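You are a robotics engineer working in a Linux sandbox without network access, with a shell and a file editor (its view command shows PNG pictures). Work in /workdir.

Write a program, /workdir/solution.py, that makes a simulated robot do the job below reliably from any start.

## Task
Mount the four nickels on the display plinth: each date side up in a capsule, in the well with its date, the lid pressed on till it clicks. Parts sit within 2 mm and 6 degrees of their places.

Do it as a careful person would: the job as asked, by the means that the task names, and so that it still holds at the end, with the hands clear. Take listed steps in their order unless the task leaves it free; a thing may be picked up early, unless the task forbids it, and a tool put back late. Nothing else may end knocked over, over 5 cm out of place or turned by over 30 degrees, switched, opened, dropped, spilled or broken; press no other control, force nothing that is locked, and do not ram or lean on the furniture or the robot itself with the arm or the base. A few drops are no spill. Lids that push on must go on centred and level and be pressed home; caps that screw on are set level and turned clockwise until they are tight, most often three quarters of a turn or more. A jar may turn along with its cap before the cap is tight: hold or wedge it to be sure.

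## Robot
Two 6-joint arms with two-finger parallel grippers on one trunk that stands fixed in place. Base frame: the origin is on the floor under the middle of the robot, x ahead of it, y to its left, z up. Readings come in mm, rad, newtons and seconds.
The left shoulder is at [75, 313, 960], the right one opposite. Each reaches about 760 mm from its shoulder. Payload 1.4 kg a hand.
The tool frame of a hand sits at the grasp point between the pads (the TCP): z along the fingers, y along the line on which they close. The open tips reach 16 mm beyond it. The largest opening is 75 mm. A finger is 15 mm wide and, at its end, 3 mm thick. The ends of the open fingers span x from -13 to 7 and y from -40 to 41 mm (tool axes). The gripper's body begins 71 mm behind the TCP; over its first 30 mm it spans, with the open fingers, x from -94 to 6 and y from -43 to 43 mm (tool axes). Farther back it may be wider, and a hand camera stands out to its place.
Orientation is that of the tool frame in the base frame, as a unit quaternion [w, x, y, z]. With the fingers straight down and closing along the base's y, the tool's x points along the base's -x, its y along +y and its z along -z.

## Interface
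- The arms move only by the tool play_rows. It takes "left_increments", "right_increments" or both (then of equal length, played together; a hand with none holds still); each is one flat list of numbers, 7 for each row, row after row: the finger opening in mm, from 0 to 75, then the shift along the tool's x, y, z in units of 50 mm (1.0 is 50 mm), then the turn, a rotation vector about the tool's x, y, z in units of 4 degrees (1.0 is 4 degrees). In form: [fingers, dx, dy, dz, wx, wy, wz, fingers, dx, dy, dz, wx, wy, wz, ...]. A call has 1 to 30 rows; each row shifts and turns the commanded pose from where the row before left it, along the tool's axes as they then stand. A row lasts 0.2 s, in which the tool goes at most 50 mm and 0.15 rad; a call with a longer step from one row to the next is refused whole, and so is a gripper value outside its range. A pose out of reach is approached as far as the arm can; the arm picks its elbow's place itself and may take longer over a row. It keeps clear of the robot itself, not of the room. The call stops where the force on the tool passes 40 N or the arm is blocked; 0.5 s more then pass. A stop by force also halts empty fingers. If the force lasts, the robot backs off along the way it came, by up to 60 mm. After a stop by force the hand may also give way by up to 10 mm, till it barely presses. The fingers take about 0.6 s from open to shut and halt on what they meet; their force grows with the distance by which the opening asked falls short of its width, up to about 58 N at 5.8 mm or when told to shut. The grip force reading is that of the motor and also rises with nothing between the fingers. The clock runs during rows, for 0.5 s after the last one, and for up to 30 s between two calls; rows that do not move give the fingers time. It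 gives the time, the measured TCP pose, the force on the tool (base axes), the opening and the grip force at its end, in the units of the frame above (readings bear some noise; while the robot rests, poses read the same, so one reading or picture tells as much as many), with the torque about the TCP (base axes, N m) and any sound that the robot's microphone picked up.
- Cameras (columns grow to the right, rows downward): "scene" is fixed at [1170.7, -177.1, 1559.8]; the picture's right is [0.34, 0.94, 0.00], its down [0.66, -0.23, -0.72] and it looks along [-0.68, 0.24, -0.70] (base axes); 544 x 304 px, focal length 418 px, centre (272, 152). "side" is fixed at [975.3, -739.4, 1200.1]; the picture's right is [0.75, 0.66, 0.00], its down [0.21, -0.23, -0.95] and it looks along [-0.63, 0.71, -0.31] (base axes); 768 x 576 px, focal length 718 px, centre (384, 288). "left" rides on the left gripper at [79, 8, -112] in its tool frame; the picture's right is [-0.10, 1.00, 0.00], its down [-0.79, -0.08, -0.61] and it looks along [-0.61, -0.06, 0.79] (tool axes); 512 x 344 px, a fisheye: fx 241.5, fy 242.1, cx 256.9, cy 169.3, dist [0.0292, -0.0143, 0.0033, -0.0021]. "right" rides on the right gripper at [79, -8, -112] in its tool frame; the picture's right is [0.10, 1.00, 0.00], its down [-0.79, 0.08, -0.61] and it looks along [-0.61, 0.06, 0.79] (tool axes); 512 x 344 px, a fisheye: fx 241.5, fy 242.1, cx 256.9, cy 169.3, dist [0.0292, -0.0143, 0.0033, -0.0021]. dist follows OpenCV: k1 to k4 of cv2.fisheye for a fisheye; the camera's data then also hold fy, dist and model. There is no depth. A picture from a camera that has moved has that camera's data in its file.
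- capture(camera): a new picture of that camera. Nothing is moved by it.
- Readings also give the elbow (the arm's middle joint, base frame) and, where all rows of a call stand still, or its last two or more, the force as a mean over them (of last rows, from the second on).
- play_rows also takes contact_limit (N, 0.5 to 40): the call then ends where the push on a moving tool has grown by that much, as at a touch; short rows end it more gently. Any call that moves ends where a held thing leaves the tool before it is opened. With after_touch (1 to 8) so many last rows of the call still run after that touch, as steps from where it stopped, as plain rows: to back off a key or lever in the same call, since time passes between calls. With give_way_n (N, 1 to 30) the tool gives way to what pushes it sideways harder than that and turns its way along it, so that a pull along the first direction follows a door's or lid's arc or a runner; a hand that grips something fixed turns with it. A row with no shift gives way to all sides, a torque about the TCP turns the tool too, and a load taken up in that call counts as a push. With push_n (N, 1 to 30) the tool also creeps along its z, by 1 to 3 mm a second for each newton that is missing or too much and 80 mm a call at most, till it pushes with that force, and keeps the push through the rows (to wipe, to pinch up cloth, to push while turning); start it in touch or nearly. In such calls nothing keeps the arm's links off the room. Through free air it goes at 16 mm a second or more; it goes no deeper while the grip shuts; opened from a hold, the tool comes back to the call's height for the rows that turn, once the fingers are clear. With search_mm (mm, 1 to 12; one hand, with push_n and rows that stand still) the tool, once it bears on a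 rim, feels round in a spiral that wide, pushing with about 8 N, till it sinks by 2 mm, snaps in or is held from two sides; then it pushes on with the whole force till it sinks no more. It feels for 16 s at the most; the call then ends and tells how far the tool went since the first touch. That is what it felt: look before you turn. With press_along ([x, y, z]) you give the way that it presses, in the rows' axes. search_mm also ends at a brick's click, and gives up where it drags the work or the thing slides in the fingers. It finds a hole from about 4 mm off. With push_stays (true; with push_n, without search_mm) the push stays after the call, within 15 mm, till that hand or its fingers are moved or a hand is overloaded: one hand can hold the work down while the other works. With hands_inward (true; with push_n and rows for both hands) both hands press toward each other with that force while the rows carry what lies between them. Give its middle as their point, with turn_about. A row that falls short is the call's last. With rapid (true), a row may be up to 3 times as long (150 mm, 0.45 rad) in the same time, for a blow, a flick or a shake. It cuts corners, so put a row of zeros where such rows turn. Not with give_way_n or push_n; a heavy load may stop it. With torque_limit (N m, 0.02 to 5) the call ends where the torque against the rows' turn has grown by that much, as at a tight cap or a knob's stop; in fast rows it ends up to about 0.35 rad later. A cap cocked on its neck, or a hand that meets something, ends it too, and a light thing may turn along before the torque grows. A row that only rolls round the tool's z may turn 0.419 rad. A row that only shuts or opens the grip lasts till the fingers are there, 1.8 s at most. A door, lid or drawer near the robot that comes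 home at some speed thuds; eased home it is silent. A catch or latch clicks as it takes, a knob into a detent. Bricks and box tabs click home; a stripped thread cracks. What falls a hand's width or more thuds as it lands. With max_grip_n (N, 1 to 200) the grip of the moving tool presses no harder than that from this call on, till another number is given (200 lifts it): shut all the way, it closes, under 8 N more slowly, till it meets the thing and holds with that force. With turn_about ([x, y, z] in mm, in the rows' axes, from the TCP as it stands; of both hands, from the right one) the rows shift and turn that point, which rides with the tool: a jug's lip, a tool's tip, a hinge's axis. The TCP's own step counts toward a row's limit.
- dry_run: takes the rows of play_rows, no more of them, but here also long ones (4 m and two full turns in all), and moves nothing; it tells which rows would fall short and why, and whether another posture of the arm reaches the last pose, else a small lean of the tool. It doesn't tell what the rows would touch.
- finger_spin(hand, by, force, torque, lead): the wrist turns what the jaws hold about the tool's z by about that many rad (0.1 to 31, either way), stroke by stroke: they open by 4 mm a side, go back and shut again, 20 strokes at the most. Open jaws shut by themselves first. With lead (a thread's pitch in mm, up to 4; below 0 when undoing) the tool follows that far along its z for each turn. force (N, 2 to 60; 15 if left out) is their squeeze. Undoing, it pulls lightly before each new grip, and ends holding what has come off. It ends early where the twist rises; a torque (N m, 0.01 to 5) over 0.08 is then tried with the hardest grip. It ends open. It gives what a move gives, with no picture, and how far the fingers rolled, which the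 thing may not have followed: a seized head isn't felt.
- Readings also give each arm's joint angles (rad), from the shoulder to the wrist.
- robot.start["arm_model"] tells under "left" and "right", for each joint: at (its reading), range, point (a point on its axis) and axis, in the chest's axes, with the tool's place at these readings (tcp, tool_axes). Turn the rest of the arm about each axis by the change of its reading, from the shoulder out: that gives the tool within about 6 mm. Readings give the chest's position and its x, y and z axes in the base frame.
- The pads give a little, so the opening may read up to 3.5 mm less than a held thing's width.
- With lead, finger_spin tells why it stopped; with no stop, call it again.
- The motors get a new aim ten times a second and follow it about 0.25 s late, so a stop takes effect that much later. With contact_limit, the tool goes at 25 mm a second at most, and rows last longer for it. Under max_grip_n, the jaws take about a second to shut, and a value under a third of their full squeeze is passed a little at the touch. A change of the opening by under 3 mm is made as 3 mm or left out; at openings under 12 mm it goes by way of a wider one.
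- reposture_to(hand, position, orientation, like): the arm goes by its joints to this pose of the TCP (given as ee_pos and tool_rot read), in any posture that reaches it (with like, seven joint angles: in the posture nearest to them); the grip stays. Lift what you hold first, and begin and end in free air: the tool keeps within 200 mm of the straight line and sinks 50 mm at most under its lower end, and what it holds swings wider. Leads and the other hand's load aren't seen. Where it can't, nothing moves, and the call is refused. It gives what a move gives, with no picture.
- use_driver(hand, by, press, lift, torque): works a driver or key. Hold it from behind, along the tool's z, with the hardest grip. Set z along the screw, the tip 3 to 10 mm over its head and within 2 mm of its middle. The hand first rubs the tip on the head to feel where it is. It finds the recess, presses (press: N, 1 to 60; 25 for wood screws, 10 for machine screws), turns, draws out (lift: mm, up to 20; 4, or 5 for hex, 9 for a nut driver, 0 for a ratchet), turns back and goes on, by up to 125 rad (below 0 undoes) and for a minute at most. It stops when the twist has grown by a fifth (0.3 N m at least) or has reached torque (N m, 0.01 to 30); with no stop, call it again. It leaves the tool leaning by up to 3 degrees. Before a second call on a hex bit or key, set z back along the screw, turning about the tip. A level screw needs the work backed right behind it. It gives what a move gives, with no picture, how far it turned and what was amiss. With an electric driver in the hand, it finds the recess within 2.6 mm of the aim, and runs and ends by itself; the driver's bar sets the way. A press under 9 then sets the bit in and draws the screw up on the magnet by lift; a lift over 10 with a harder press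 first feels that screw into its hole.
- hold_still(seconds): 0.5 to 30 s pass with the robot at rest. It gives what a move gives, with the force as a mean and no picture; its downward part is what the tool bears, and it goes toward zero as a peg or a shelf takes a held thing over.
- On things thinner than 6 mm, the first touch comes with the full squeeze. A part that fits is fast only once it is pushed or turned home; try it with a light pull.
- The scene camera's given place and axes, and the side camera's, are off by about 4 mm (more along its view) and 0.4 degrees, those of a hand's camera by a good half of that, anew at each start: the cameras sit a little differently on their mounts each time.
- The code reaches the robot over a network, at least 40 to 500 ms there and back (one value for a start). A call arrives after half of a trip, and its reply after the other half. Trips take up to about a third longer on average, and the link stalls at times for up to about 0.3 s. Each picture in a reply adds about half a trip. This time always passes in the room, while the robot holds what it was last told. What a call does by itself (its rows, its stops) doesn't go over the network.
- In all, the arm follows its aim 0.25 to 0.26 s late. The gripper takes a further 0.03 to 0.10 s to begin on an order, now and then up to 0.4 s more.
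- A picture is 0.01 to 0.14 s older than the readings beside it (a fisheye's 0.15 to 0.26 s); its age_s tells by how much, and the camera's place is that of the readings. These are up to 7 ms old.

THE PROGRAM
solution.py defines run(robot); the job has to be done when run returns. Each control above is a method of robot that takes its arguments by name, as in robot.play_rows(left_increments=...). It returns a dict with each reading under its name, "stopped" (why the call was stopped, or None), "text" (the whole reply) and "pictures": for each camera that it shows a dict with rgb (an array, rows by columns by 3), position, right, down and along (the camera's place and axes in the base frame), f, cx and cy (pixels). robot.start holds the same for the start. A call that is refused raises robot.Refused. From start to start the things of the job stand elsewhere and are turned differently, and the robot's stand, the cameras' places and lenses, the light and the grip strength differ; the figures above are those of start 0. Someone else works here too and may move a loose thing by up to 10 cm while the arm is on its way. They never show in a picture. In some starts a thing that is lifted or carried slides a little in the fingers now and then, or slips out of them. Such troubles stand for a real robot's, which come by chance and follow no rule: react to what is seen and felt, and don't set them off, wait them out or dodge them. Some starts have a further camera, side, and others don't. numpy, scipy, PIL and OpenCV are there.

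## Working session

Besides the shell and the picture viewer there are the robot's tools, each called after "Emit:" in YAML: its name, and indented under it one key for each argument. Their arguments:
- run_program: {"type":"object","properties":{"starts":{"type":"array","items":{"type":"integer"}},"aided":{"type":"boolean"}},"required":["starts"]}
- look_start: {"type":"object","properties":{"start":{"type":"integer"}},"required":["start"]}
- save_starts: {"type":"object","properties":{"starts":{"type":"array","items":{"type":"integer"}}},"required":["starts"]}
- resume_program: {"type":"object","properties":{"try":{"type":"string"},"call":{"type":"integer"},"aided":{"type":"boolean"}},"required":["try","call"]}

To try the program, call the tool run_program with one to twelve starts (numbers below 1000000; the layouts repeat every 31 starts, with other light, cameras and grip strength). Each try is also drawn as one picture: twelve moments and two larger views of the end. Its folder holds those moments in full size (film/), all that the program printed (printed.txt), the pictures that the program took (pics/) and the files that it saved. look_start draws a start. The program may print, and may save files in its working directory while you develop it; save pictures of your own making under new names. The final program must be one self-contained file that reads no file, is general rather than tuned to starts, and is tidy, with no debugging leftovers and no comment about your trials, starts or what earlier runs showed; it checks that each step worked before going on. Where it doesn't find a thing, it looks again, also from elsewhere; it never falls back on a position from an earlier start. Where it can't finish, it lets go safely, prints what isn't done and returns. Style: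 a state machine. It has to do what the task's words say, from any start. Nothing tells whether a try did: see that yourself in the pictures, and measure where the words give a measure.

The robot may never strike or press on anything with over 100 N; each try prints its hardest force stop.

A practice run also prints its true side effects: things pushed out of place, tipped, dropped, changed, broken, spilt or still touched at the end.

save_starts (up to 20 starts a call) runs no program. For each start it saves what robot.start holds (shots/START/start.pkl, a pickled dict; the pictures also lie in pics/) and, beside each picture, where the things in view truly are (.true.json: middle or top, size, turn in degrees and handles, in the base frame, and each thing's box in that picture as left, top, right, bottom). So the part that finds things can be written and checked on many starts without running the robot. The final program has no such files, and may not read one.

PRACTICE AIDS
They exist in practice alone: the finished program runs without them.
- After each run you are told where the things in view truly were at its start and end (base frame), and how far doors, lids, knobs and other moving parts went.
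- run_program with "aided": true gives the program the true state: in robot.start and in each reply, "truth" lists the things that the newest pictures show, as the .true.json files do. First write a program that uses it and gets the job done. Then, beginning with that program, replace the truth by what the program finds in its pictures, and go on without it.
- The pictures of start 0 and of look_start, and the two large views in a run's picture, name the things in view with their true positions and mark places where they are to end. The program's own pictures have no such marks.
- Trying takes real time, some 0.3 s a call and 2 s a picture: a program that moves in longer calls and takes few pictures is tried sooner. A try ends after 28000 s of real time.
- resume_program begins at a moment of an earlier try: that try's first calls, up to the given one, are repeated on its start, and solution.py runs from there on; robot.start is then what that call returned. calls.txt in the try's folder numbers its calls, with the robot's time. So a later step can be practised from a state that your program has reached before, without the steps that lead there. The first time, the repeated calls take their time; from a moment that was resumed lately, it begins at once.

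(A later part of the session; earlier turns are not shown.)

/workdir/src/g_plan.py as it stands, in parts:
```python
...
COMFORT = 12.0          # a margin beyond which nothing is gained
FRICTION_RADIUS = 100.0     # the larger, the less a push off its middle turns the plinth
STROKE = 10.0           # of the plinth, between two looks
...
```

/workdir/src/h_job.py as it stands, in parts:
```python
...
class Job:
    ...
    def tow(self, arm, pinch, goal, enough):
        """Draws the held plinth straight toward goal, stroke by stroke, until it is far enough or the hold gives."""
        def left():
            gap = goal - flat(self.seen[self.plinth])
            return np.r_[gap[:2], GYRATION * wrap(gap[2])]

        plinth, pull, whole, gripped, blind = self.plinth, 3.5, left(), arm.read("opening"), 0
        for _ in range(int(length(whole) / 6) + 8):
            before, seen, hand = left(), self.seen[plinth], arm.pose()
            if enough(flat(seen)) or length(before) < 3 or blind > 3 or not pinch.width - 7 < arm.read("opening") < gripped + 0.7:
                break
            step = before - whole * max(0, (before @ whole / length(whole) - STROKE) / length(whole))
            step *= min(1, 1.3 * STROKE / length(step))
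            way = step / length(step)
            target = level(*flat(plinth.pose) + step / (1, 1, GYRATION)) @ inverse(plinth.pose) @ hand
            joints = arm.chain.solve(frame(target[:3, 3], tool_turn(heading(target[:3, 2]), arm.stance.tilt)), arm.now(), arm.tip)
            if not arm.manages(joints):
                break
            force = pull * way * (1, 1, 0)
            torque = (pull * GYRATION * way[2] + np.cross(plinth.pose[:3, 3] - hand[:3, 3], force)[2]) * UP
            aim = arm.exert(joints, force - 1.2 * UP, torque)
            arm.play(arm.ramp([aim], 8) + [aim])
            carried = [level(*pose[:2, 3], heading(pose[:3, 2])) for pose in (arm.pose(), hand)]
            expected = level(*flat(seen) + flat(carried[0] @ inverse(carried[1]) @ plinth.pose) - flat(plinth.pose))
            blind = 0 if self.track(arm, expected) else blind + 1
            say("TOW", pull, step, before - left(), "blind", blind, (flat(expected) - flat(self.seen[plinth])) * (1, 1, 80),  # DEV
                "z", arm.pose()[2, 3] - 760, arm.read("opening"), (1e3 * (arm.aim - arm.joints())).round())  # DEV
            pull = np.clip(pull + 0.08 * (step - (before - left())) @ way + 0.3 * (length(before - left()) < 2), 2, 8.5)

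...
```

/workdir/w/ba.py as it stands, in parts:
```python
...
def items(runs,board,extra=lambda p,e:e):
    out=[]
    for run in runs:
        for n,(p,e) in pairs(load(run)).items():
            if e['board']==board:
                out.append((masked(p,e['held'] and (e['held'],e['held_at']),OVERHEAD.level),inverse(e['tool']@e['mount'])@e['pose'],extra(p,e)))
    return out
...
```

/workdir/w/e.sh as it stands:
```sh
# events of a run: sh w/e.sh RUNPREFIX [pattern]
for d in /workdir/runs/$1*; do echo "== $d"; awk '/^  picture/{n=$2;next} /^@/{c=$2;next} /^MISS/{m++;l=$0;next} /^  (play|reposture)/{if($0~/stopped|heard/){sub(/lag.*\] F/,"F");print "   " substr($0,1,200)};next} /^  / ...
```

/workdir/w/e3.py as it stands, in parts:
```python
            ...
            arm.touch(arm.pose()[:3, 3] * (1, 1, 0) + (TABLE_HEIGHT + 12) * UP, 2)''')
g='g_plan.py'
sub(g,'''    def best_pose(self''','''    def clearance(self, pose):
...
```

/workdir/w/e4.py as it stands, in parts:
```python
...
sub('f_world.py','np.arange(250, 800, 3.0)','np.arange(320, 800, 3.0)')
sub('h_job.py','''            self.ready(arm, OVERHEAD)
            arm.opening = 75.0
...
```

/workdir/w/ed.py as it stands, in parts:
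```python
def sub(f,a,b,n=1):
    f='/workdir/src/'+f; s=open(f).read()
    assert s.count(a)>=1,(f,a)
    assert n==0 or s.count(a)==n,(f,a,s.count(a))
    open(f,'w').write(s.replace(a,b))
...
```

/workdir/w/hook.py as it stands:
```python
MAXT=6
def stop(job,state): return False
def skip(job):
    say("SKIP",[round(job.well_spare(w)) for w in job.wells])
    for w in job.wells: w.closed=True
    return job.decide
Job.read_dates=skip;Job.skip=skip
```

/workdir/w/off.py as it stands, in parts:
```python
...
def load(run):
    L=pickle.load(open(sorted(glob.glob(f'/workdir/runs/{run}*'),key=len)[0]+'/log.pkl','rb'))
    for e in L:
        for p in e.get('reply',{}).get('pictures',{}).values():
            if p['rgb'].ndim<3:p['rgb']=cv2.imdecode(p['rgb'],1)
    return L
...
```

```bash
cd /workdir; sh w/e.sh 034 "SLID\|PINCH\|PUSH\|RESTORE\|TROUBLE\|SKIP\|stopped\|TOW [a-z]" | cut -c1-150; sh w/e.sh 034_start312 "TOW\|SHOVE" | cut -c1-190
```

```text
== /workdir/runs/034_start312
@23/8 SLIDE 10.0 [-128. -20. -72.01] offset [-16.57 -2.76 -0.02]
@23/12 PINCH left [-75. -21.95 15.9 ] 36.1 46.0 -0.31 33.4 1.12 (4 [0.84 1.03 1.9 ])
@23/30 SLID 9.95 -74.96
@82/31 SKIP [22, 12, 23, 30]
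@82/32 RESTORE -74.95 [-123.19 -20.87 -65.6 ]
@82/32 PUSH right [56. -40. 0.] 130.0 71.06
@118/46 RESTORE -42.19 [-91.68 -9.71 -47.6 ]
@118/46 PUSH right [40. -40. 0.] 80.0 69.03
@157/63 RESTORE -7.23 [-48.02 31.13 -18.34]
@157/63 PUSH left [-105. -22. 0.] 60.0 4.66
@186/75 RESTORE 21.34 [-19.49 15.38 -14.72]
== /workdir/runs/034_start318
@23/8 SLIDE 10.0 [-20. -12. 51.] offset [18.38 -15.08 0.03]
@23/12 PINCH left [-72.95 12. 15.9 ] 64.1 42.0 0.84 61.3 1.33 (4 [1.12 1.93 0.37])
@23/22 SLID 9.61 -28.81
@68/24 SKIP [49, 22, 18, 11]
@68/25 RESTORE -28.82 [-19.68 -12.14 50.65]
@68/25 PUSH left [88. 40. 0.] 70.0 59.43
@108/41 RESTORE 6.37 [10.59 -38.42 25.44]
== /workdir/runs/034_start321
@31/11 SLIDE 6.0 [-88. -24. -6.] offset [-5.66 -1.6 -0.03]
@31/15 PINCH left [-72.95 12. 15.9 ] 64.1 42.0 -0.33 61.5 1.03 (4 [-0.87 -1.15 0.11])
@31/31 SLID 7.17 -43.61
@88/33 SKIP [32, 11, 12, 36]
@88/34 RESTORE -43.62 [-89.6 -27.11 -7.05]
@88/34 PUSH right [72. -40. 0.] 110.0 28.77
@136/54 RESTORE 7.57 [-36.81 -15.33 24.58]
== /workdir/runs/034_start340
@25/8 SLIDE 6.0 [-80. -8. -84.01] offset [0.56 -2.48 -0.03]
@25/12 PINCH right [75. -21.95 15.9 ] 36.1 42.0 0.13 33.3 1.4 (4 [-1.34 -0.25 0.85])
@25/21 SLID -79.48 -19.6
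@63/22 SLIDE 3.66 [-52. 0. -51.] offset [-1.94 -3.77 -0.03]
@63/26 PINCH right [72.95 12. 15.9 ] 64.1 42.0 -0.58 61.5 1.37 (5 [-0.81 -0.22 -1.11])
@63/35 SLID 2.91 -71.88
@104/37 SKIP [15, 23, 27, 27]
@104/38 RESTORE -71.88 [-81.92 -11.67 278.54]
@104/38 PUSH right [-56. 40. 0.] 100.0 126.5
@152/58 RESTORE -15.11 [-26.92 35.22 319.2 ]
@152/58 PUSH left [88. -40. 0.] 80.0 36.55
@195/77 RESTORE 17.48 [-28.6 -15.49 -11.02]
== /workdir/runs/034_start312
@23/13 TOW 3.5 [-7.81 -1.22 -6.13] [-3.07 -2.98 -5.6 ] blind 0 [-1.98 -6.4 -0.56] z 13.13 33.6 [10. 13. 32. 99. -69. -18.]
@23/14 TOW 3.8 [-9.57 1.01 -4.33] [-4.77 -1.32 -3.03] blind 0 [-0.44 -0.19 0.28] z 12.67 33.4 [10. 18. 29. 127. -67. -13.]
@23/15 TOW 4.21 [-9.28 1.63 -4.82] [-5.03 -0.89 -3.23] blind 0 [0.56 -0.29 0.07] z 12.87 33.4 [9. 17. 39. 126. -66. -17.]
@23/16 TOW 4.6 [-8.94 1.79 -5.28] [-4.65 -1.26 -3.65] blind 0 [0.57 -0.41 -0.09] z 12.9 33.4 [9. 17. 40. 133. -66. -19.]
@23/17 TOW 5.0 [-8.99 2.31 -5.32] [-5.79 -1.11 -4.17] blind 0 [0.39 0.16 0.08] z 12.66 33.4 [9. 20. 41. 136. -61. -17.]
@23/18 TOW 5.32 [-8.83 2.54 -5.57] [-5.74 -0.88 -4.17] blind 0 [0.68 -0.09 -0.08] z 12.42 33.4 [8. 20. 43. 141. -63. -21.]
@23/19 TOW 5.64 [-8.67 2.55 -5.78] [-6.29 -1.93 -5.21] blind 0 [0.55 -0.85 -0.28] z 12.18 33.4 [10. 22. 39. 152. -56. -17.]
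@23/20 TOW 5.91 [-8.89 3.46 -5.68] [-5.35 -0.61 -4.25] blind 0 [0.5 0.15 -0.01] z 11.88 33.4 [6. 22. 44. 158. -60. -23.]
@23/21 TOW 6.3 [-8.89 3.24 -5.64] [-6.05 -1.22 -4.68] blind 0 [-0.06 -0.18 -0.37] z 11.46 33.4 [9. 25. 41. 167. -58. -19.]
@23/22 TOW 6.62 [-8.88 3.51 -5.71] [-7.48 -1.64 -5.49] blind 0 [0.71 -0.49 -0.24] z 11.55 33.4 [9. 27. 42. 173. -52. -16.]
@23/23 TOW 6.85 [-8.74 4. -5.98] [-6.05 -1.72 -5.38] blind 0 [0.27 -0.22 -0.3 ] z 11.4 33.6 [7. 24. 48. 175. -52. -22.]
@23/24 TOW 7.2 [-9.11 4.72 -5.65] [-7.42 -0.75 -5.12] blind 0 [0.49 0.16 0.19] z 11.29 33.6 [3. 29. 46. 185. -53. -20.]
@23/25 TOW 7.51 [-8.73 4.37 -6.06] [-7.2 -1.14 -5.54] blind 0 [0.53 -0.39 -0.21] z 11.16 33.6 [5. 29. 44. 191. -53. -21.]
@23/26 TOW 7.79 [-8.67 4.39 -6.14] [-8.72 -1.24 -6.47] blind 0 [0.92 -0.04 0.16] z 11.08 33.6 [8. 32. 40. 196. -48. -18.]
@23/27 TOW 7.94 [-8.48 4.29 -6.37] [-11.04 -0.23 -6.47] blind 0 [0.24 -0.4 -0.51] z 10.9 33.8 [7. 38. 33. 188. -50. -16.]
@23/28 TOW 7.92 [-7.28 2.99 -7.63] [-14.27 -0.29 -9.1 ] blind 0 [1.05 -0.76 -0.36] z 11.02 33.8 [12. 40. 29. 147. -53. -5.]
@23/29 TOW 7.54 [-6.09 1.24 -8.8 ] [-13.62 -1.7 -9.69] blind 0 [1.27 -0.6 -0.2 ] z 11.45 33.8 [15. 44. 8. 127. -62. -22.]
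@82/37 SHOVE 1.0 23.3 1.45 [0.06 0.08 0.02] model [1.06 0.22 0.49] 0 z -1.58 [-6. 25. 1. -59. 1. -2.] (2 [-0.25 0.66 -0.53])
@82/38 SHOVE 2.03 22.46 11.1 [0.12 -0.03 0.14] model [8.12 1.86 3.73] 0 z -0.66 [-5. 9. -10. -35. 3. -4.]
@82/39 SHOVE 1.89 11.58 0.48 [0.18 0.05 0.13] model [0.35 0.07 0.16] 0 z -1.26 [-6. 25. -18. -73. 4. -3.]
@82/40 SHOVE 3.04 11.4 3.93 [2.46 0.61 2.08] model [2.88 0.62 1.32] 0 z -0.54 [-7. 16. -25. -87. 11. -3.]
@82/41 SHOVE 3.76 11.51 9.31 [5.49 1.24 4.36] model [6.76 1.73 3.13] 0 z 0.42 [-6. 7. -25. -82. 8. -2.]
@82/42 SHOVE 3.85 11.05 10.65 [6.53 2.02 5.19] model [7.61 2.42 3.58] 0 z 0.12 [-5. 2. -18. -86. 3. -0.]
@82/43 SHOVE 3.77 11.0 9.58 [5.71 2.16 4.35] model [6.7 2.6 3.22] 0 z -0.15 [-2. 7. -28. -75. -4. 3.]
@82/44 SHOVE 3.82 10.85 17.38 [11. 5.09 8.83] model [11.79 5.57 5.84] 0 z 5.37 [-2. 8. -21. -55. -12. 4.]
@118/50 SHOVE 1.0 22.39 0.96 [0.01 0.06 -0.04] model [0.71 0.4 0.26] 0 z -1.89 [-3. 31. -11. -43. -4. -2.] (2 [-1.2 0.98 0.41])
@118/51 SHOVE 2.09 21.46 10.32 [0.15 0.05 0.12] model [7.59 4.47 2.82] 0 z -1.41 [-0. 13. -13. -36. -6. 1.]
@118/52 SHOVE 2.05 11.4 1.2 [0.22 0.12 0.14] model [0.89 0.51 0.33] 0 z -1.55 [1. 27. -20. -76. -8. 1.]
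@118/53 SHOVE 3.1 11.21 2.97 [1.58 0.87 1.32] model [2.2 1.27 0.81] 0 z -1.3 [3. 19. -28. -91. -13. 2.]
@118/54 SHOVE 3.95 10.66 6.37 [3.81 2.63 2.96] model [4.65 2.82 1.74] 0 z -0.22 [4. 14. -30. -97. -17. 3.]
@118/55 SHOVE 4.38 10.3 10.29 [6.46 4.35 5.15] model [7.31 4.88 2.81] 0 z 0.33 [6. 8. -30. -90. -19. 6.]
@118/56 SHOVE 4.35 10.28 12.33 [7.28 5.49 5.67] model [8.34 6.43 3.37] 0 z 0.72 [8. 7. -26. -84. -24. 8.]
@118/57 SHOVE 4.07 10.09 14.12 [7.43 6.55 6.81] model [8.98 8.05 3.86] 0 z 0.89 [11. 9. -26. -66. -27. 8.]
@118/58 SHOVE 3.57 9.75 9.28 [4.65 4.91 4.7 ] model [5.48 5.73 2.54] 0 z -0.35 [15. 15. -22. -77. -29. 9.]
@118/59 SHOVE 3.66 10.23 8.29 [3.71 4.08 3.79] model [4.6 5.39 2.27] 0 z -0.99 [18. 14. -18. -82. -34. 9.]
@118/60 SHOVE 3.86 10.0 9.31 [3.59 4.73 4.2 ] model [4.86 6.3 2.54] 0 z -0.55 [20. 15. -21. -75. -37. 9.]
@118/61 SHOVE 3.95 9.07 11.98 [4.76 6.76 5.79] model [5.77 8.44 3.27] 0 z -0.22 [21. 10. -12. -69. -40. 10.]
@157/67 SHOVE 1.0 23.6 6.46 [0.04 -0. -0.03] model [5.17 -3.08 1.06] 0 z -2.01 [4. 21. -1. -26. 4. -1.] (2 [-1.51 0.89 0.56])
@157/68 SHOVE 1.42 17.24 6.5 [0.12 -0.07 0.03] model [5.2 -3.11 1.07] 0 z -2.14 [4. 22. -17. -23. 5. 1.]
@157/69 SHOVE 1.84 10.92 3.78 [3.16 -1.81 0.63] model [3.02 -1.82 0.62] 0 z -2.01 [4. 23. -17. -53. 5. 1.]
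@157/70 SHOVE 2.59 10.95 5.41 [4.56 -2.58 0.78] model [4.34 -2.55 0.89] 0 z -1.58 [3. 19. -26. -61. 4. -0.]
@157/71 SHOVE 3.14 11.01 7.79 [6.6 -3.85 1.29] model [6.3 -3.6 1.28] 0 z -1.38 [3. 13. -28. -64. 5. -1.]
@157/72 SHOVE 3.41 11.26 7.3 [6.57 -3.53 1.01] model [5.95 -3.28 1.2 ] 0 z -1.57 [4. 12. -28. -75. 8. -2.]
@157/73 SHOVE 3.73 11.69 8.41 [7.52 -3.9 1.31] model [6.91 -3.68 1.38] 0 z -1.54 [4. 8. -25. -82. 11. -2.]
```

```bash
cd /workdir/w; cat > e5.py <<'E'
from ed import *
sub('g_plan.py','FRICTION_RADIUS = 100.0     #','FRICTION_RADIUS = 83.0  #')
sub('h_job.py','pull + 0.08 * (step - (before - left())) @ way','pull + 0.1 * (0.7 * step - (before - left())) @ way')
E
python e5.py; printf 'MAXT=14\ndef stop(job,state): return False\n' > hook.py; cp hook.py hook_plain.py; cd ..; sh w/mk.sh
```

```text
(no output)
```

Emit:
run_program:
  starts: [222,235,225,247,324,325,338,330]
  aided: true

```text
start 222: the program ran to its end; ended at 934 s after 498 calls; force stops 0; side effects: none; picture: runs/035_start222/film.png
truly, at the start (base frame, mm): display plinth middle [634.0, 153.0, 769.0], turned 24.0 degrees; coin capsule middle [455.0, 355.0, 780.0], turned -56.0 degrees; old nickel middle [427.0, 180.0, 780.0], turned -93.0 degrees; coin capsule middle [486.0, 309.0, 780.0], turned -56.0 degrees; dark war nickel middle [473.0, 91.0, 780.0], turned -68.0 degrees; coin capsule middle [504.0, 389.0, 780.0], turned -56.0 degrees; shiny nickel middle [405.0, 225.0, 780.0], turned -43.0 degrees; coin capsule middle [536.0, 342.0, 780.0], turned -56.0 degrees; modern nickel middle [450.0, 136.0, 780.0], turned -18.0 degrees; capsule lid middle [373.0, -38.0, 781.0], turned -75.0 degrees; capsule lid middle [387.0, -92.0, 781.0], turned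 -75.0 degrees; capsule lid middle [431.0, -23.0, 781.0], turned -75.0 degrees; capsule lid middle [445.0, -77.0, 781.0], turned -75.0 degrees; lid board middle [409.0, -57.0, 771.0], turned -75.0 degrees; find board middle [428.0, 153.0, 769.0], turned -63.0 degrees; capsule board middle [495.0, 349.0, 768.0], turned -56.0 degrees
truly, at the end (base frame, mm): display plinth middle [625.0, 58.0, 769.0], turned 47.0 degrees; coin capsule middle [667.0, 121.0, 778.0], turned -81.0 degrees; old nickel middle [566.0, 12.0, 779.0], turned -125.0 degrees; coin capsule middle [600.0, 48.0, 778.0], turned -97.0 degrees; dark war nickel middle [600.0, 47.0, 779.0], turned -83.0 degrees; coin capsule middle [633.0, 85.0, 778.0], turned -104.0 degrees; shiny nickel middle [632.0, 85.0, 779.0], turned -60.0 degrees; coin capsule middle [566.0, 12.0, 778.0], turned -116.0 degrees; modern nickel middle [666.0, 121.0, 779.0], turned -14.0 degrees; capsule lid middle [667.0, 121.0, 781.0], turned -55.0 degrees; capsule lid middle [633.0, 85.0, 781.0], turned -64.0 degrees; capsule lid middle [600.0, 48.0, 781.0], turned -78.0 degrees; capsule lid middle [566.0, 12.0, 781.0], turned -82.0 degrees; capsule board middle [495.0, 349.0, 768.0], turned -56.0 degrees; find board middle [428.0, 153.0, 769.0], turned -63.0 degrees; lid board middle [409.0, -57.0, 771.0], turned -75.0 degrees
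truly, parts that move: coin case lid turns from 0 (shut) to 105 (open) degrees: -0 at the start, -0 to -0 on the way, -0 at the end; scale power button slides from 0 (shut) to 2 (open) mm: -0 at the start, -0 to -0 on the way, -0 at the end; scale tare button slides from 0 (shut) to 2 (open) mm: -0 at the start, -0 to -0 on the way, -0 at the end
All four nickels are mounted.

start 235: the program ran to its end; ended at 1398 s after 610 calls; force stops 0; side effects: none; picture: runs/035_start235/film.png
truly, at the start (base frame, mm): display plinth middle [678.0, -19.0, 769.0], turned 101.0 degrees; coin capsule middle [525.0, 234.0, 780.0], turned -89.0 degrees; old nickel middle [450.0, 23.0, 780.0], turned -105.0 degrees; coin capsule middle [525.0, 178.0, 780.0], turned -89.0 degrees; dark war nickel middle [475.0, -74.0, 780.0], turned -80.0 degrees; coin capsule middle [585.0, 235.0, 780.0], turned -89.0 degrees; shiny nickel middle [437.0, 71.0, 780.0], turned -55.0 degrees; coin capsule middle [585.0, 179.0, 780.0], turned -89.0 degrees; modern nickel middle [462.0, -25.0, 780.0], turned -30.0 degrees; capsule lid middle [502.0, -172.0, 781.0], turned -102.0 degrees; capsule lid middle [490.0, -226.0, 781.0], turned -102.0 degrees; capsule lid middle [561.0, -185.0, 781.0], turned -102.0 degrees; capsule lid middle [549.0, -239.0, 781.0], turned -102.0 degrees; lid board middle [526.0, -205.0, 771.0], turned -102.0 degrees
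truly, at the end (base frame, mm): display plinth middle [644.0, -35.0, 769.0], turned 110.0 degrees; coin capsule middle [606.0, 31.0, 778.0], turned -122.0 degrees; old nickel middle [658.0, -108.0, 779.0], turned -132.0 degrees; coin capsule middle [658.0, -109.0, 778.0], turned -137.0 degrees; dark war nickel middle [640.0, -62.0, 779.0], turned -90.0 degrees; coin capsule middle [624.0, -16.0, 778.0], turned -131.0 degrees; shiny nickel middle [623.0, -16.0, 779.0], turned -71.0 degrees; coin capsule middle [640.0, -62.0, 778.0], turned -137.0 degrees; modern nickel middle [606.0, 30.0, 779.0], turned -35.0 degrees; capsule lid middle [658.0, -109.0, 781.0], turned -102.0 degrees; capsule lid middle [606.0, 31.0, 781.0], turned -80.0 degrees; capsule lid middle [640.0, -62.0, 781.0], turned -96.0 degrees; capsule lid middle [624.0, -16.0, 781.0], turned -82.0 degrees; lid board middle [526.0, -205.0, 771.0], turned -102.0 degrees; capsule board middle [555.0, 206.0, 768.0], turned -89.0 degrees; find board middle [444.0, -4.0, 769.0], turned -75.0 degrees
truly, parts that move: scale tare button slides from 0 (shut) to 2 (open) mm: -0 at the start, -0 to -0 on the way, -0 at the end; scale power button slides from 0 (shut) to 2 (open) mm: -0 at the start, -0 to -0 on the way, -0 at the end; coin case lid turns from 0 (shut) to 105 (open) degrees: -0 at the start, -0 to -0 on the way, -0 at the end
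All four nickels are mounted.

start 225: the program ran to its end; ended at 1559 s after 714 calls; force stops 0; side effects: none; picture: runs/035_start225/film.png
truly, at the start (base frame, mm): display plinth middle [614.0, 29.0, 769.0], turned 9.0 degrees; coin capsule middle [458.0, 244.0, 780.0], turned -107.0 degrees; old nickel middle [462.0, 25.0, 780.0], turned -120.0 degrees; coin capsule middle [442.0, 190.0, 780.0], turned -107.0 degrees; dark war nickel middle [462.0, -75.0, 780.0], turned -95.0 degrees; coin capsule middle [516.0, 226.0, 780.0], turned -107.0 degrees; shiny nickel middle [462.0, 75.0, 780.0], turned -70.0 degrees; coin capsule middle [499.0, 173.0, 780.0], turned -107.0 degrees; modern nickel middle [462.0, -25.0, 780.0], turned -45.0 degrees; capsule lid middle [513.0, -158.0, 781.0], turned -122.0 degrees; capsule lid middle [483.0, -206.0, 781.0], turned -122.0 degrees; capsule lid middle [564.0, -190.0, 781.0], turned -122.0 degrees; capsule lid middle [534.0, -238.0, 781.0], turned -122.0 degrees; find board middle [450.0, 0.0, 769.0], turned -90.0 degrees; lid board middle [524.0, -198.0, 771.0], turned -122.0 degrees; capsule board middle [479.0, 208.0, 768.0], turned -107.0 degrees
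truly, at the end (base frame, mm): display plinth middle [651.0, -14.0, 769.0], turned 40.0 degrees; coin capsule middle [700.0, 44.0, 778.0], turned -147.0 degrees; old nickel middle [587.0, -53.0, 779.0], turned -168.0 degrees; coin capsule middle [662.0, 11.0, 778.0], turned -135.0 degrees; dark war nickel middle [623.0, -21.0, 779.0], turned -111.0 degrees; coin capsule middle [587.0, -53.0, 778.0], turned -177.0 degrees; shiny nickel middle [662.0, 11.0, 779.0], turned -89.0 degrees; coin capsule middle [624.0, -21.0, 778.0], turned -147.0 degrees; modern nickel middle [700.0, 44.0, 779.0], turned -53.0 degrees; capsule lid middle [662.0, 11.0, 781.0], turned -113.0 degrees; capsule lid middle [624.0, -21.0, 781.0], turned -129.0 degrees; capsule lid middle [700.0, 44.0, 781.0], turned -108.0 degrees; capsule lid middle [587.0, -53.0, 781.0], turned -132.0 degrees; capsule board middle [479.0, 208.0, 768.0], turned -107.0 degrees; lid board middle [524.0, -198.0, 771.0], turned -122.0 degrees; find board middle [441.0, 4.0, 769.0], turned -95.0 degrees
truly, parts that move: scale tare button slides from 0 (shut) to 2 (open) mm: -0 at the start, -0 to -0 on the way, -0 at the end; coin case lid turns from 0 (shut) to 105 (open) degrees: -0 at the start, -0 to -0 on the way, -0 at the end; scale power button slides from 0 (shut) to 2 (open) mm: -0 at the start, -0 to -0 on the way, -0 at the end
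put stopped in row 9 (right hand): the held thing left the tool;
pick the hand does not settle
pick the hand does not settle
pick the hand does not settle
pick the coin is not gripped
Not done: the plinth is not back in its place.
All four nickels are mounted.

start 247: the program ran to its end; ended at 1490 s after 668 calls; force stops 0; side effects: none; picture: runs/035_start247/film.png
truly, at the start (base frame, mm): display plinth middle [687.0, -99.0, 769.0], turned -166.0 degrees; coin capsule middle [477.0, 169.0, 780.0], turned -64.0 degrees; old nickel middle [499.0, -14.0, 780.0], turned -123.0 degrees; coin capsule middle [502.0, 118.0, 780.0], turned -64.0 degrees; dark war nickel middle [495.0, -114.0, 780.0], turned -98.0 degrees; coin capsule middle [531.0, 195.0, 780.0], turned -64.0 degrees; shiny nickel middle [502.0, 36.0, 780.0], turned -73.0 degrees; coin capsule middle [555.0, 145.0, 780.0], turned -64.0 degrees; modern nickel middle [497.0, -64.0, 780.0], turned -48.0 degrees; capsule lid middle [568.0, -264.0, 781.0], turned -77.0 degrees; capsule lid middle [580.0, -319.0, 781.0], turned -77.0 degrees; capsule lid middle [626.0, -250.0, 781.0], turned -77.0 degrees; capsule lid middle [639.0, -305.0, 781.0], turned -77.0 degrees; capsule board middle [516.0, 157.0, 768.0], turned -64.0 degrees
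truly, at the end (base frame, mm): display plinth middle [704.0, -148.0, 769.0], turned 134.0 degrees; coin capsule middle [747.0, -211.0, 778.0], turned -69.0 degrees; old nickel middle [746.0, -211.0, 779.0], turned -114.0 degrees; coin capsule middle [644.0, -104.0, 778.0], turned -61.0 degrees; dark war nickel middle [712.0, -175.0, 779.0], turned -75.0 degrees; coin capsule middle [712.0, -175.0, 778.0], turned -71.0 degrees; shiny nickel middle [678.0, -138.0, 779.0], turned -64.0 degrees; coin capsule middle [678.0, -138.0, 778.0], turned -68.0 degrees; modern nickel middle [644.0, -104.0, 779.0], turned -25.0 degrees; capsule lid middle [747.0, -211.0, 781.0], turned -45.0 degrees; capsule lid middle [644.0, -104.0, 781.0], turned -23.0 degrees; capsule lid middle [712.0, -175.0, 781.0], turned -44.0 degrees; capsule lid middle [678.0, -138.0, 781.0], turned -32.0 degrees; capsule board middle [516.0, 157.0, 768.0], turned -64.0 degrees; lid board middle [603.0, -284.0, 771.0], turned -77.0 degrees; find board middle [486.0, -39.0, 769.0], turned -93.0 degrees
truly, parts that move: coin case lid turns from 0 (shut) to 105 (open) degrees: -0 at the start, -0 to -0 on the way, -0 at the end; scale power button slides from 0 (shut) to 2 (open) mm: -0 at the start, -0 to -0 on the way, -0 at the end; scale tare button slides from 0 (shut) to 2 (open) mm: -0 at the start, -0 to -0 on the way, -0 at the end
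Not done: the plinth is not back in its place.
All four nickels are mounted.

start 324: the program ran to its end; ended at 1143 s after 597 calls; force stops 0; side effects: none; picture: runs/035_start324/film.png
truly, at the start (base frame, mm): display plinth middle [612.0, 26.0, 769.0], turned -177.0 degrees; coin capsule middle [532.0, 251.0, 780.0], turned -101.0 degrees; old nickel middle [427.0, 156.0, 780.0], turned -111.0 degrees; coin capsule middle [521.0, 196.0, 780.0], turned -101.0 degrees; dark war nickel middle [442.0, 58.0, 780.0], turned -86.0 degrees; coin capsule middle [591.0, 239.0, 780.0], turned -101.0 degrees; shiny nickel middle [419.0, 206.0, 780.0], turned -61.0 degrees; coin capsule middle [580.0, 184.0, 780.0], turned -101.0 degrees; modern nickel middle [434.0, 107.0, 780.0], turned -36.0 degrees; capsule lid middle [520.0, -96.0, 781.0], turned -117.0 degrees; capsule lid middle [495.0, -146.0, 781.0], turned -117.0 degrees; capsule lid middle [574.0, -123.0, 781.0], turned -117.0 degrees; capsule lid middle [548.0, -173.0, 781.0], turned -117.0 degrees; lid board middle [534.0, -135.0, 771.0], turned -117.0 degrees; find board middle [419.0, 130.0, 769.0], turned -81.0 degrees
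truly, at the end (base frame, mm): display plinth middle [618.0, 30.0, 769.0], turned -157.0 degrees; coin capsule middle [644.0, 29.0, 778.0], turned -150.0 degrees; old nickel middle [690.0, 49.0, 779.0], turned -137.0 degrees; coin capsule middle [690.0, 49.0, 778.0], turned -135.0 degrees; dark war nickel middle [644.0, 29.0, 779.0], turned -106.0 degrees; coin capsule middle [554.0, -9.0, 778.0], turned -150.0 degrees; shiny nickel middle [598.0, 10.0, 779.0], turned -101.0 degrees; coin capsule middle [598.0, 10.0, 778.0], turned -143.0 degrees; modern nickel middle [553.0, -9.0, 779.0], turned -63.0 degrees; capsule lid middle [554.0, -9.0, 781.0], turned -134.0 degrees; capsule lid middle [598.0, 10.0, 781.0], turned -127.0 degrees; capsule lid middle [644.0, 29.0, 781.0], turned -110.0 degrees; capsule lid middle [690.0, 49.0, 781.0], turned -100.0 degrees; find board middle [419.0, 130.0, 769.0], turned -81.0 degrees; lid board middle [535.0, -136.0, 771.0], turned -118.0 degrees; capsule board middle [556.0, 218.0, 768.0], turned -101.0 degrees
truly, parts that move: scale tare button slides from 0 (shut) to 2 (open) mm: -0 at the start, -0 to -0 on the way, -0 at the end; coin case lid turns from 0 (shut) to 105 (open) degrees: -0 at the start, -0 to -0 on the way, -0 at the end
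All four nickels are mounted.

start 325: the program ran to its end; ended at 1033 s after 548 calls; force stops 0; side effects: none; picture: runs/035_start325/film.png
truly, at the start (base frame, mm): display plinth middle [660.0, 158.0, 769.0], turned -29.0 degrees; coin capsule middle [469.0, 354.0, 780.0], turned -95.0 degrees; old nickel middle [436.0, 169.0, 780.0], turned -111.0 degrees; coin capsule middle [464.0, 298.0, 780.0], turned -95.0 degrees; dark war nickel middle [452.0, 71.0, 780.0], turned -86.0 degrees; coin capsule middle [529.0, 348.0, 780.0], turned -95.0 degrees; shiny nickel middle [428.0, 219.0, 780.0], turned -61.0 degrees; coin capsule middle [524.0, 293.0, 780.0], turned -95.0 degrees; modern nickel middle [444.0, 120.0, 780.0], turned -36.0 degrees; capsule lid middle [480.0, -9.0, 781.0], turned -101.0 degrees; capsule lid middle [469.0, -64.0, 781.0], turned -101.0 degrees; capsule lid middle [539.0, -21.0, 781.0], turned -101.0 degrees; capsule lid middle [528.0, -76.0, 781.0], turned -101.0 degrees; find board middle [428.0, 143.0, 769.0], turned -81.0 degrees; capsule board middle [496.0, 323.0, 768.0], turned -95.0 degrees; lid board middle [504.0, -42.0, 771.0], turned -101.0 degrees
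truly, at the end (base frame, mm): display plinth middle [625.0, 165.0, 769.0], turned -54.0 degrees; coin capsule middle [648.0, 152.0, 778.0], turned -93.0 degrees; old nickel middle [590.0, 231.0, 779.0], turned -60.0 degrees; coin capsule middle [677.0, 111.0, 778.0], turned -92.0 degrees; dark war nickel middle [620.0, 191.0, 779.0], turned -29.0 degrees; coin capsule middle [591.0, 232.0, 778.0], turned -74.0 degrees; shiny nickel middle [648.0, 151.0, 779.0], turned -35.0 degrees; coin capsule middle [620.0, 192.0, 778.0], turned -74.0 degrees; modern nickel middle [677.0, 111.0, 779.0], turned -18.0 degrees; capsule lid middle [677.0, 111.0, 781.0], turned -54.0 degrees; capsule lid middle [648.0, 152.0, 781.0], turned -44.0 degrees; capsule lid middle [620.0, 192.0, 781.0], turned -48.0 degrees; capsule lid middle [591.0, 232.0, 781.0], turned -25.0 degrees; capsule board middle [496.0, 323.0, 768.0], turned -95.0 degrees; find board middle [428.0, 143.0, 769.0], turned -81.0 degrees; lid board middle [504.0, -42.0, 771.0], turned -101.0 degrees
truly, parts that move: coin case lid turns from 0 (shut) to 105 (open) degrees: -0 at the start, -0 to -0 on the way, -0 at the end; scale power button slides from 0 (shut) to 2 (open) mm: -0 at the start, -0 to -0 on the way, -0 at the end; scale tare button slides from 0 (shut) to 2 (open) mm: -0 at the start, -0 to -0 on the way, -0 at the end
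All four nickels are mounted.

start 338: the program ran to its end; ended at 1331 s after 701 calls; force stops 0; side effects: none; picture: runs/035_start338/film.png
truly, at the start (base frame, mm): display plinth middle [668.0, -15.0, 769.0], turned -96.0 degrees; coin capsule middle [493.0, 297.0, 780.0], turned -80.0 degrees; old nickel middle [491.0, 95.0, 780.0], turned -104.0 degrees; coin capsule middle [502.0, 242.0, 780.0], turned -80.0 degrees; dark war nickel middle [519.0, -1.0, 780.0], turned -79.0 degrees; coin capsule middle [552.0, 307.0, 780.0], turned -80.0 degrees; shiny nickel middle [477.0, 143.0, 780.0], turned -54.0 degrees; coin capsule middle [561.0, 252.0, 780.0], turned -80.0 degrees; modern nickel middle [505.0, 47.0, 780.0], turned -29.0 degrees; capsule lid middle [406.0, -118.0, 781.0], turned -70.0 degrees; capsule lid middle [425.0, -171.0, 781.0], turned -70.0 degrees; capsule lid middle [462.0, -98.0, 781.0], turned -70.0 degrees; capsule lid middle [481.0, -150.0, 781.0], turned -70.0 degrees; lid board middle [443.0, -134.0, 771.0], turned -70.0 degrees; find board middle [487.0, 68.0, 769.0], turned -74.0 degrees; capsule board middle [527.0, 274.0, 768.0], turned -80.0 degrees
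truly, at the end (base frame, mm): display plinth middle [645.0, -4.0, 769.0], turned -100.0 degrees; coin capsule middle [670.0, 67.0, 778.0], turned -138.0 degrees; old nickel middle [669.0, 67.0, 779.0], turned -140.0 degrees; coin capsule middle [661.0, 18.0, 778.0], turned -138.0 degrees; dark war nickel middle [660.0, 18.0, 779.0], turned -109.0 degrees; coin capsule middle [652.0, -31.0, 778.0], turned -147.0 degrees; shiny nickel middle [651.0, -31.0, 779.0], turned -94.0 degrees; coin capsule middle [643.0, -79.0, 778.0], turned -152.0 degrees; modern nickel middle [642.0, -79.0, 779.0], turned -76.0 degrees; capsule lid middle [661.0, 18.0, 781.0], turned -89.0 degrees; capsule lid middle [670.0, 67.0, 781.0], turned -75.0 degrees; capsule lid middle [643.0, -79.0, 781.0], turned -102.0 degrees; capsule lid middle [652.0, -31.0, 781.0], turned -85.0 degrees; lid board middle [443.0, -134.0, 771.0], turned -70.0 degrees; capsule board middle [527.0, 274.0, 768.0], turned -80.0 degrees; find board middle [486.0, 68.0, 769.0], turned -74.0 degrees
truly, parts that move: coin case lid turns from 0 (shut) to 105 (open) degrees: -0 at the start, -0 to -0 on the way, -0 at the end; scale power button slides from 0 (shut) to 2 (open) mm: -0 at the start, -0 to -0 on the way, -0 at the end; scale tare button slides from 0 (shut) to 2 (open) mm: -0 at the start, -0 to -0 on the way, -0 at the end
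All four nickels are mounted.

start 330: the program ran to its end; ended at 1092 s after 556 calls; force stops 0; side effects: none; picture: runs/035_start330/film.png
truly, at the start (base frame, mm): display plinth middle [597.0, 9.0, 769.0], turned -167.0 degrees; coin capsule middle [432.0, 240.0, 780.0], turned -79.0 degrees; old nickel middle [418.0, 35.0, 780.0], turned -125.0 degrees; coin capsule middle [442.0, 185.0, 780.0], turned -79.0 degrees; dark war nickel middle [409.0, -65.0, 780.0], turned -100.0 degrees; coin capsule middle [491.0, 251.0, 780.0], turned -79.0 degrees; shiny nickel middle [423.0, 84.0, 780.0], turned -75.0 degrees; coin capsule middle [501.0, 196.0, 780.0], turned -79.0 degrees; modern nickel middle [414.0, -15.0, 780.0], turned -50.0 degrees; capsule lid middle [474.0, -177.0, 781.0], turned -83.0 degrees; capsule lid middle [481.0, -233.0, 781.0], turned -83.0 degrees; capsule lid middle [533.0, -170.0, 781.0], turned -83.0 degrees; capsule lid middle [540.0, -225.0, 781.0], turned -83.0 degrees; capsule board middle [467.0, 218.0, 768.0], turned -79.0 degrees; lid board middle [507.0, -201.0, 771.0], turned -83.0 degrees
truly, at the end (base frame, mm): display plinth middle [586.0, 29.0, 769.0], turned 173.0 degrees; coin capsule middle [560.0, 20.0, 778.0], turned -59.0 degrees; old nickel middle [658.0, 7.0, 779.0], turned -116.0 degrees; coin capsule middle [510.0, 25.0, 778.0], turned -44.0 degrees; dark war nickel middle [608.0, 13.0, 779.0], turned -74.0 degrees; coin capsule middle [658.0, 7.0, 778.0], turned -90.0 degrees; shiny nickel middle [560.0, 20.0, 779.0], turned -37.0 degrees; coin capsule middle [608.0, 13.0, 778.0], turned -90.0 degrees; modern nickel middle [511.0, 25.0, 779.0], turned 6.0 degrees;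 capsule lid middle [510.0, 25.0, 781.0], turned -19.0 degrees; capsule lid middle [560.0, 20.0, 781.0], turned -17.0 degrees; capsule lid middle [608.0, 13.0, 781.0], turned -35.0 degrees; capsule lid middle [658.0, 7.0, 781.0], turned -28.0 degrees; capsule board middle [467.0, 218.0, 768.0], turned -79.0 degrees; lid board middle [507.0, -201.0, 771.0], turned -83.0 degrees; find board middle [404.0, 11.0, 769.0], turned -95.0 degrees
truly, parts that move: scale tare button slides from 0 (shut) to 2 (open) mm: -0 at the start, -0 to -0 on the way, -0 at the end; coin case lid turns from 0 (shut) to 105 (open) degrees: -0 at the start, -0 to -0 on the way, -0 at the end; scale power button slides from 0 (shut) to 2 (open) mm: -0 at the start, -0 to -0 on the way, -0 at the end; microscope power button slides from 0 (shut) to 2 (open) mm: -0 at the start, -0 to -0 on the way, -0 at the end
All four nickels are mounted.
```

```bash
cd /workdir; cat > w/ev.py <<'E'
# final state of runs from their logged truth
import sys,glob,pickle,numpy as np,re
for d in sorted(glob.glob(f'/workdir/runs/{sys.argv[1]}*')):
    L=pickle.load(open(d+'/log.pkl','rb'));T=[]
    for e in L:
        if e['kind']=='picture' and e['reply'].get('truth'):
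            t=e['reply']['truth'];T.append(t['things'] if isinstance(t,dict) else t)
    best={}
    for t in T:
        p=[x for x in t if x['name']=='display plinth']
        if not p:continue
        a=np.radians(p[0]['yaw']);R=np.array([[np.cos(a),np.sin(a)],[-np.sin(a),np.cos(a)]])
        for x in t:
            k='cap' if x['name']=='coin capsule' else 'lid' if x['name']=='capsule lid' else x['name'][:3] if ' nickel' in x['name'] else None
            if not k:continue
            q=R@(np.array(x['centre'][:2])-p[0]['centre'][:2]);w=int(np.clip(round((q[0]+75)/50),0,3));o=np.hypot(q[0]+75-50*w,q[1]-12)
            if o<8:best[w,{'cap':0,'lid':2}.get(k,1)]=(k,o,x['centre'][2]-760,x.get('tilt'))
    bad=[(k,v) for k,v in sorted(best.items()) if v[3] or v[1]>2.2 or v[2]!=(18,19,21)[k[1]]]
    print(d[-12:],len(best),[best.get((w,1),'-')[0] for w in range(4)],'max off %.1f'%max([v[1] for v in best.values()]+[0]),bad)
E
python w/ev.py 035; sh w/e.sh 035 "SLID\|PUSH\|RESTORE\|TROUBLE\|stopped\|TOW [a-z]\|SPOTS\|FOUND\|NUDGE\|restless" | cut -c1-130
```

```text
035_start222 12 ['old', 'dar', 'shi', 'mod'] max off 1.4 []
035_start225 12 ['old', 'dar', 'shi', 'mod'] max off 1.2 []
035_start235 12 ['old', 'dar', 'shi', 'mod'] max off 1.7 []
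035_start247 12 ['old', 'dar', 'shi', 'mod'] max off 1.8 []
035_start324 12 ['old', 'dar', 'shi', 'mod'] max off 1.9 []
035_start325 12 ['old', 'dar', 'shi', 'mod'] max off 1.8 []
035_start330 12 ['old', 'dar', 'shi', 'mod'] max off 1.7 []
035_start338 12 ['old', 'dar', 'shi', 'mod'] max off 2.0 []
== /workdir/runs/035_start222
@23/8 SLIDE 12.0 [-28. -24. 42.] offset [5.19 -1.32 0.02]
@23/22 SLID 12.0 -15.38
@427/136 RESTORE -15.38 [-28.96 -22.03 41.02]
@427/136 PUSH left [88. 40. 0.] 60.0 36.09
@466/151 RESTORE 1.19 [9.37 -47.9 22.46]
@466/151 PUSH left [-105. 22. 0.] 30.0 38.32
@497/164 RESTORE 2.73 [35.07 -31.69 22.75]
== /workdir/runs/035_start225
@23/8 SLIDE 10.0 [-28. -52. 69.01] offset [11.88 -9.8 0.02]
@23/24 SLID 8.29 -38.56
     play r 495.4 tip [523.08 -42.82 812.88] F [0.9, -1.2, -0.3] op 0.0 39.9 stopped in row 9 (right hand): the held thing left th
@234/79 TROUBLE put stopped in row 9 (right hand): the held thing left the tool; the commanded pose is now the measured one
@239/80 SPOTS 0.38908684 [497. -48. 16.] [425. -198. 11.] [413. -258. 17.] [476. -12. 7.]
@239/81 FOUND [483.72 -44.88 2.41] truth dark war nickel [494.0, -51.0, 761.0] tilt 0
@246/83 TROUBLE pick the hand does not settle (22 [0.52 0.38 4.86])
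@276/86 TROUBLE pick the hand does not settle (6 [0.4 3.89 6.41])
@287/88 TROUBLE pick the hand does not settle (22 [0.37 -0.23 4.38])
@317/92 TROUBLE pick the coin is not gripped
@340/93 SPOTS 0.39026296 [506. -48. 13.] [425. -228. 15.] [503. 24. 4.] [521. 189. 9.]
@340/94 FOUND [486.23 -47.67 1.71] truth dark war nickel [496.0, -51.0, 761.0] tilt 0
@642/183 RESTORE -38.5 [-22.53 -40.78 57.57]
@642/183 PUSH left [88. 40. 0.] 70.0 85.36
@679/197 RESTORE -10.98 [7.5 -60.52 35.69]
@679/197 PUSH left [-105. 22. 0.] 40.0 65.34
@713/211 RESTORE -6.75 [37.09 -42.96 31. ]
== /workdir/runs/035_start235
@24/8 SLIDE 12.0 [-76. -32. 12.] offset [13.3 -0.49 0.02]
@24/30 SLID 9.82 -30.15
@531/171 RESTORE -30.36 [-74.19 -30.86 12.16]
@531/171 PUSH right [8. 40. 0.] 80.0 -1.8
@553/178 RESTORE -30.33 [-74.17 -30.85 12.17]
@553/178 PUSH right [8. 40. 0.] 80.0 -1.79
@580/189 RESTORE -13.3 [-58.27 -24.73 6.05]
@580/189 PUSH right [8. 40. 0.] 60.0 -2.02
@609/201 RESTORE 12.34 [-33.33 -17.53 9.8 ]
== /workdir/runs/035_start247
@25/8 SLIDE 6.0 [-88. 0. -87.01] offset [-1.96 5.09 0.02]
@25/22 SLID -83.77 -17.53
@65/23 SLIDE 6.0 [-36. -4. -42.] offset [0.46 6.21 0.02]
@65/36 SLID 4.82 -72.93
@589/182 RESTORE -72.75 [-80.88 -8.42 277.91]
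@589/182 PUSH right [-56. 40. 0.] 90.0 119.66
@624/195 RESTORE -48.66 [-53.97 6.64 295.17]
@624/195 PUSH right [105. 22. 0.] 100.0 113.22
@667/214 RESTORE -41.63 [16.69 -49.52 300.2 ]
== /workdir/runs/035_start324
@23/8 SLIDE 9.31 [-84. 4. 45.] offset [-1.44 4.16 -0.02]
@23/29 SLID 10.23 -33.27
@523/166 RESTORE -32.94 [-82.88 3.3 44.87]
@523/166 PUSH left [-72. -40. 0.] 80.0 87.82
@557/179 RESTORE -16.15 [-63.15 -19.7 26.7 ]
@557/179 PUSH left [105. -22. 0.] 80.0 8.95
@596/196 RESTORE 14.43 [4.98 4.06 19.67]
== /workdir/runs/035_start325
@23/8 SLIDE 12.0 [-92. -8. -60.] offset [-1.21 -10.87 -0.02]
@23/30 SLID 8.02 -38.99
@305/100 NUDGE [0.31 -0.66 -0. ] [-3.08 -3.18 -1.12] (3 [0.07 0.87 -0.18])
@461/150 RESTORE -39.16 [-87.81 -7.67 -58.05]
@461/150 PUSH left [72. -40. 0.] 70.0 76.62
@497/164 RESTORE -12.5 [-56.29 -2.04 -38.95]
@497/164 PUSH left [72. -40. 0.] 80.0 22.87
@526/176 RESTORE 5.49 [-36.69 6.2 -26.07]
@526/176 PUSH left [72. -40. 0.] 40.0 21.73
@547/184 RESTORE 7.27 [-34.89 7.19 -24.79]
== /workdir/runs/035_start330
@23/8 SLIDE 12.0 [-48. -40. -60.] offset [-0.16 4. 0.02]
@23/28 SLID 10.32 -41.58
@507/160 RESTORE -41.66 [-45.1 -41.69 300.19]
@507/160 PUSH right [-56. 40. 0.] 100.0 42.14
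@555/180 RESTORE 13.74 [-11.31 19. 339.87]
== /workdir/runs/035_start338
@23/8 SLIDE 11.99 [-88. -144. 6.] offset [2.95 -1.19 0.01]
@23/45 SLID 9.65 -115.64
@611/198 RESTORE -115.78 [-86.03 -141.71 6.42]
@611/198 PUSH right [105. -22. 0.] 190.0 56.41
@671/224 RESTORE -0.71 [-48.99 13.1 -5.82]
@671/224 PUSH right [8. -40. 0.] 50.0 -6.22
@700/236 RESTORE 24.77 [-22.97 10.43 -4.21]
```

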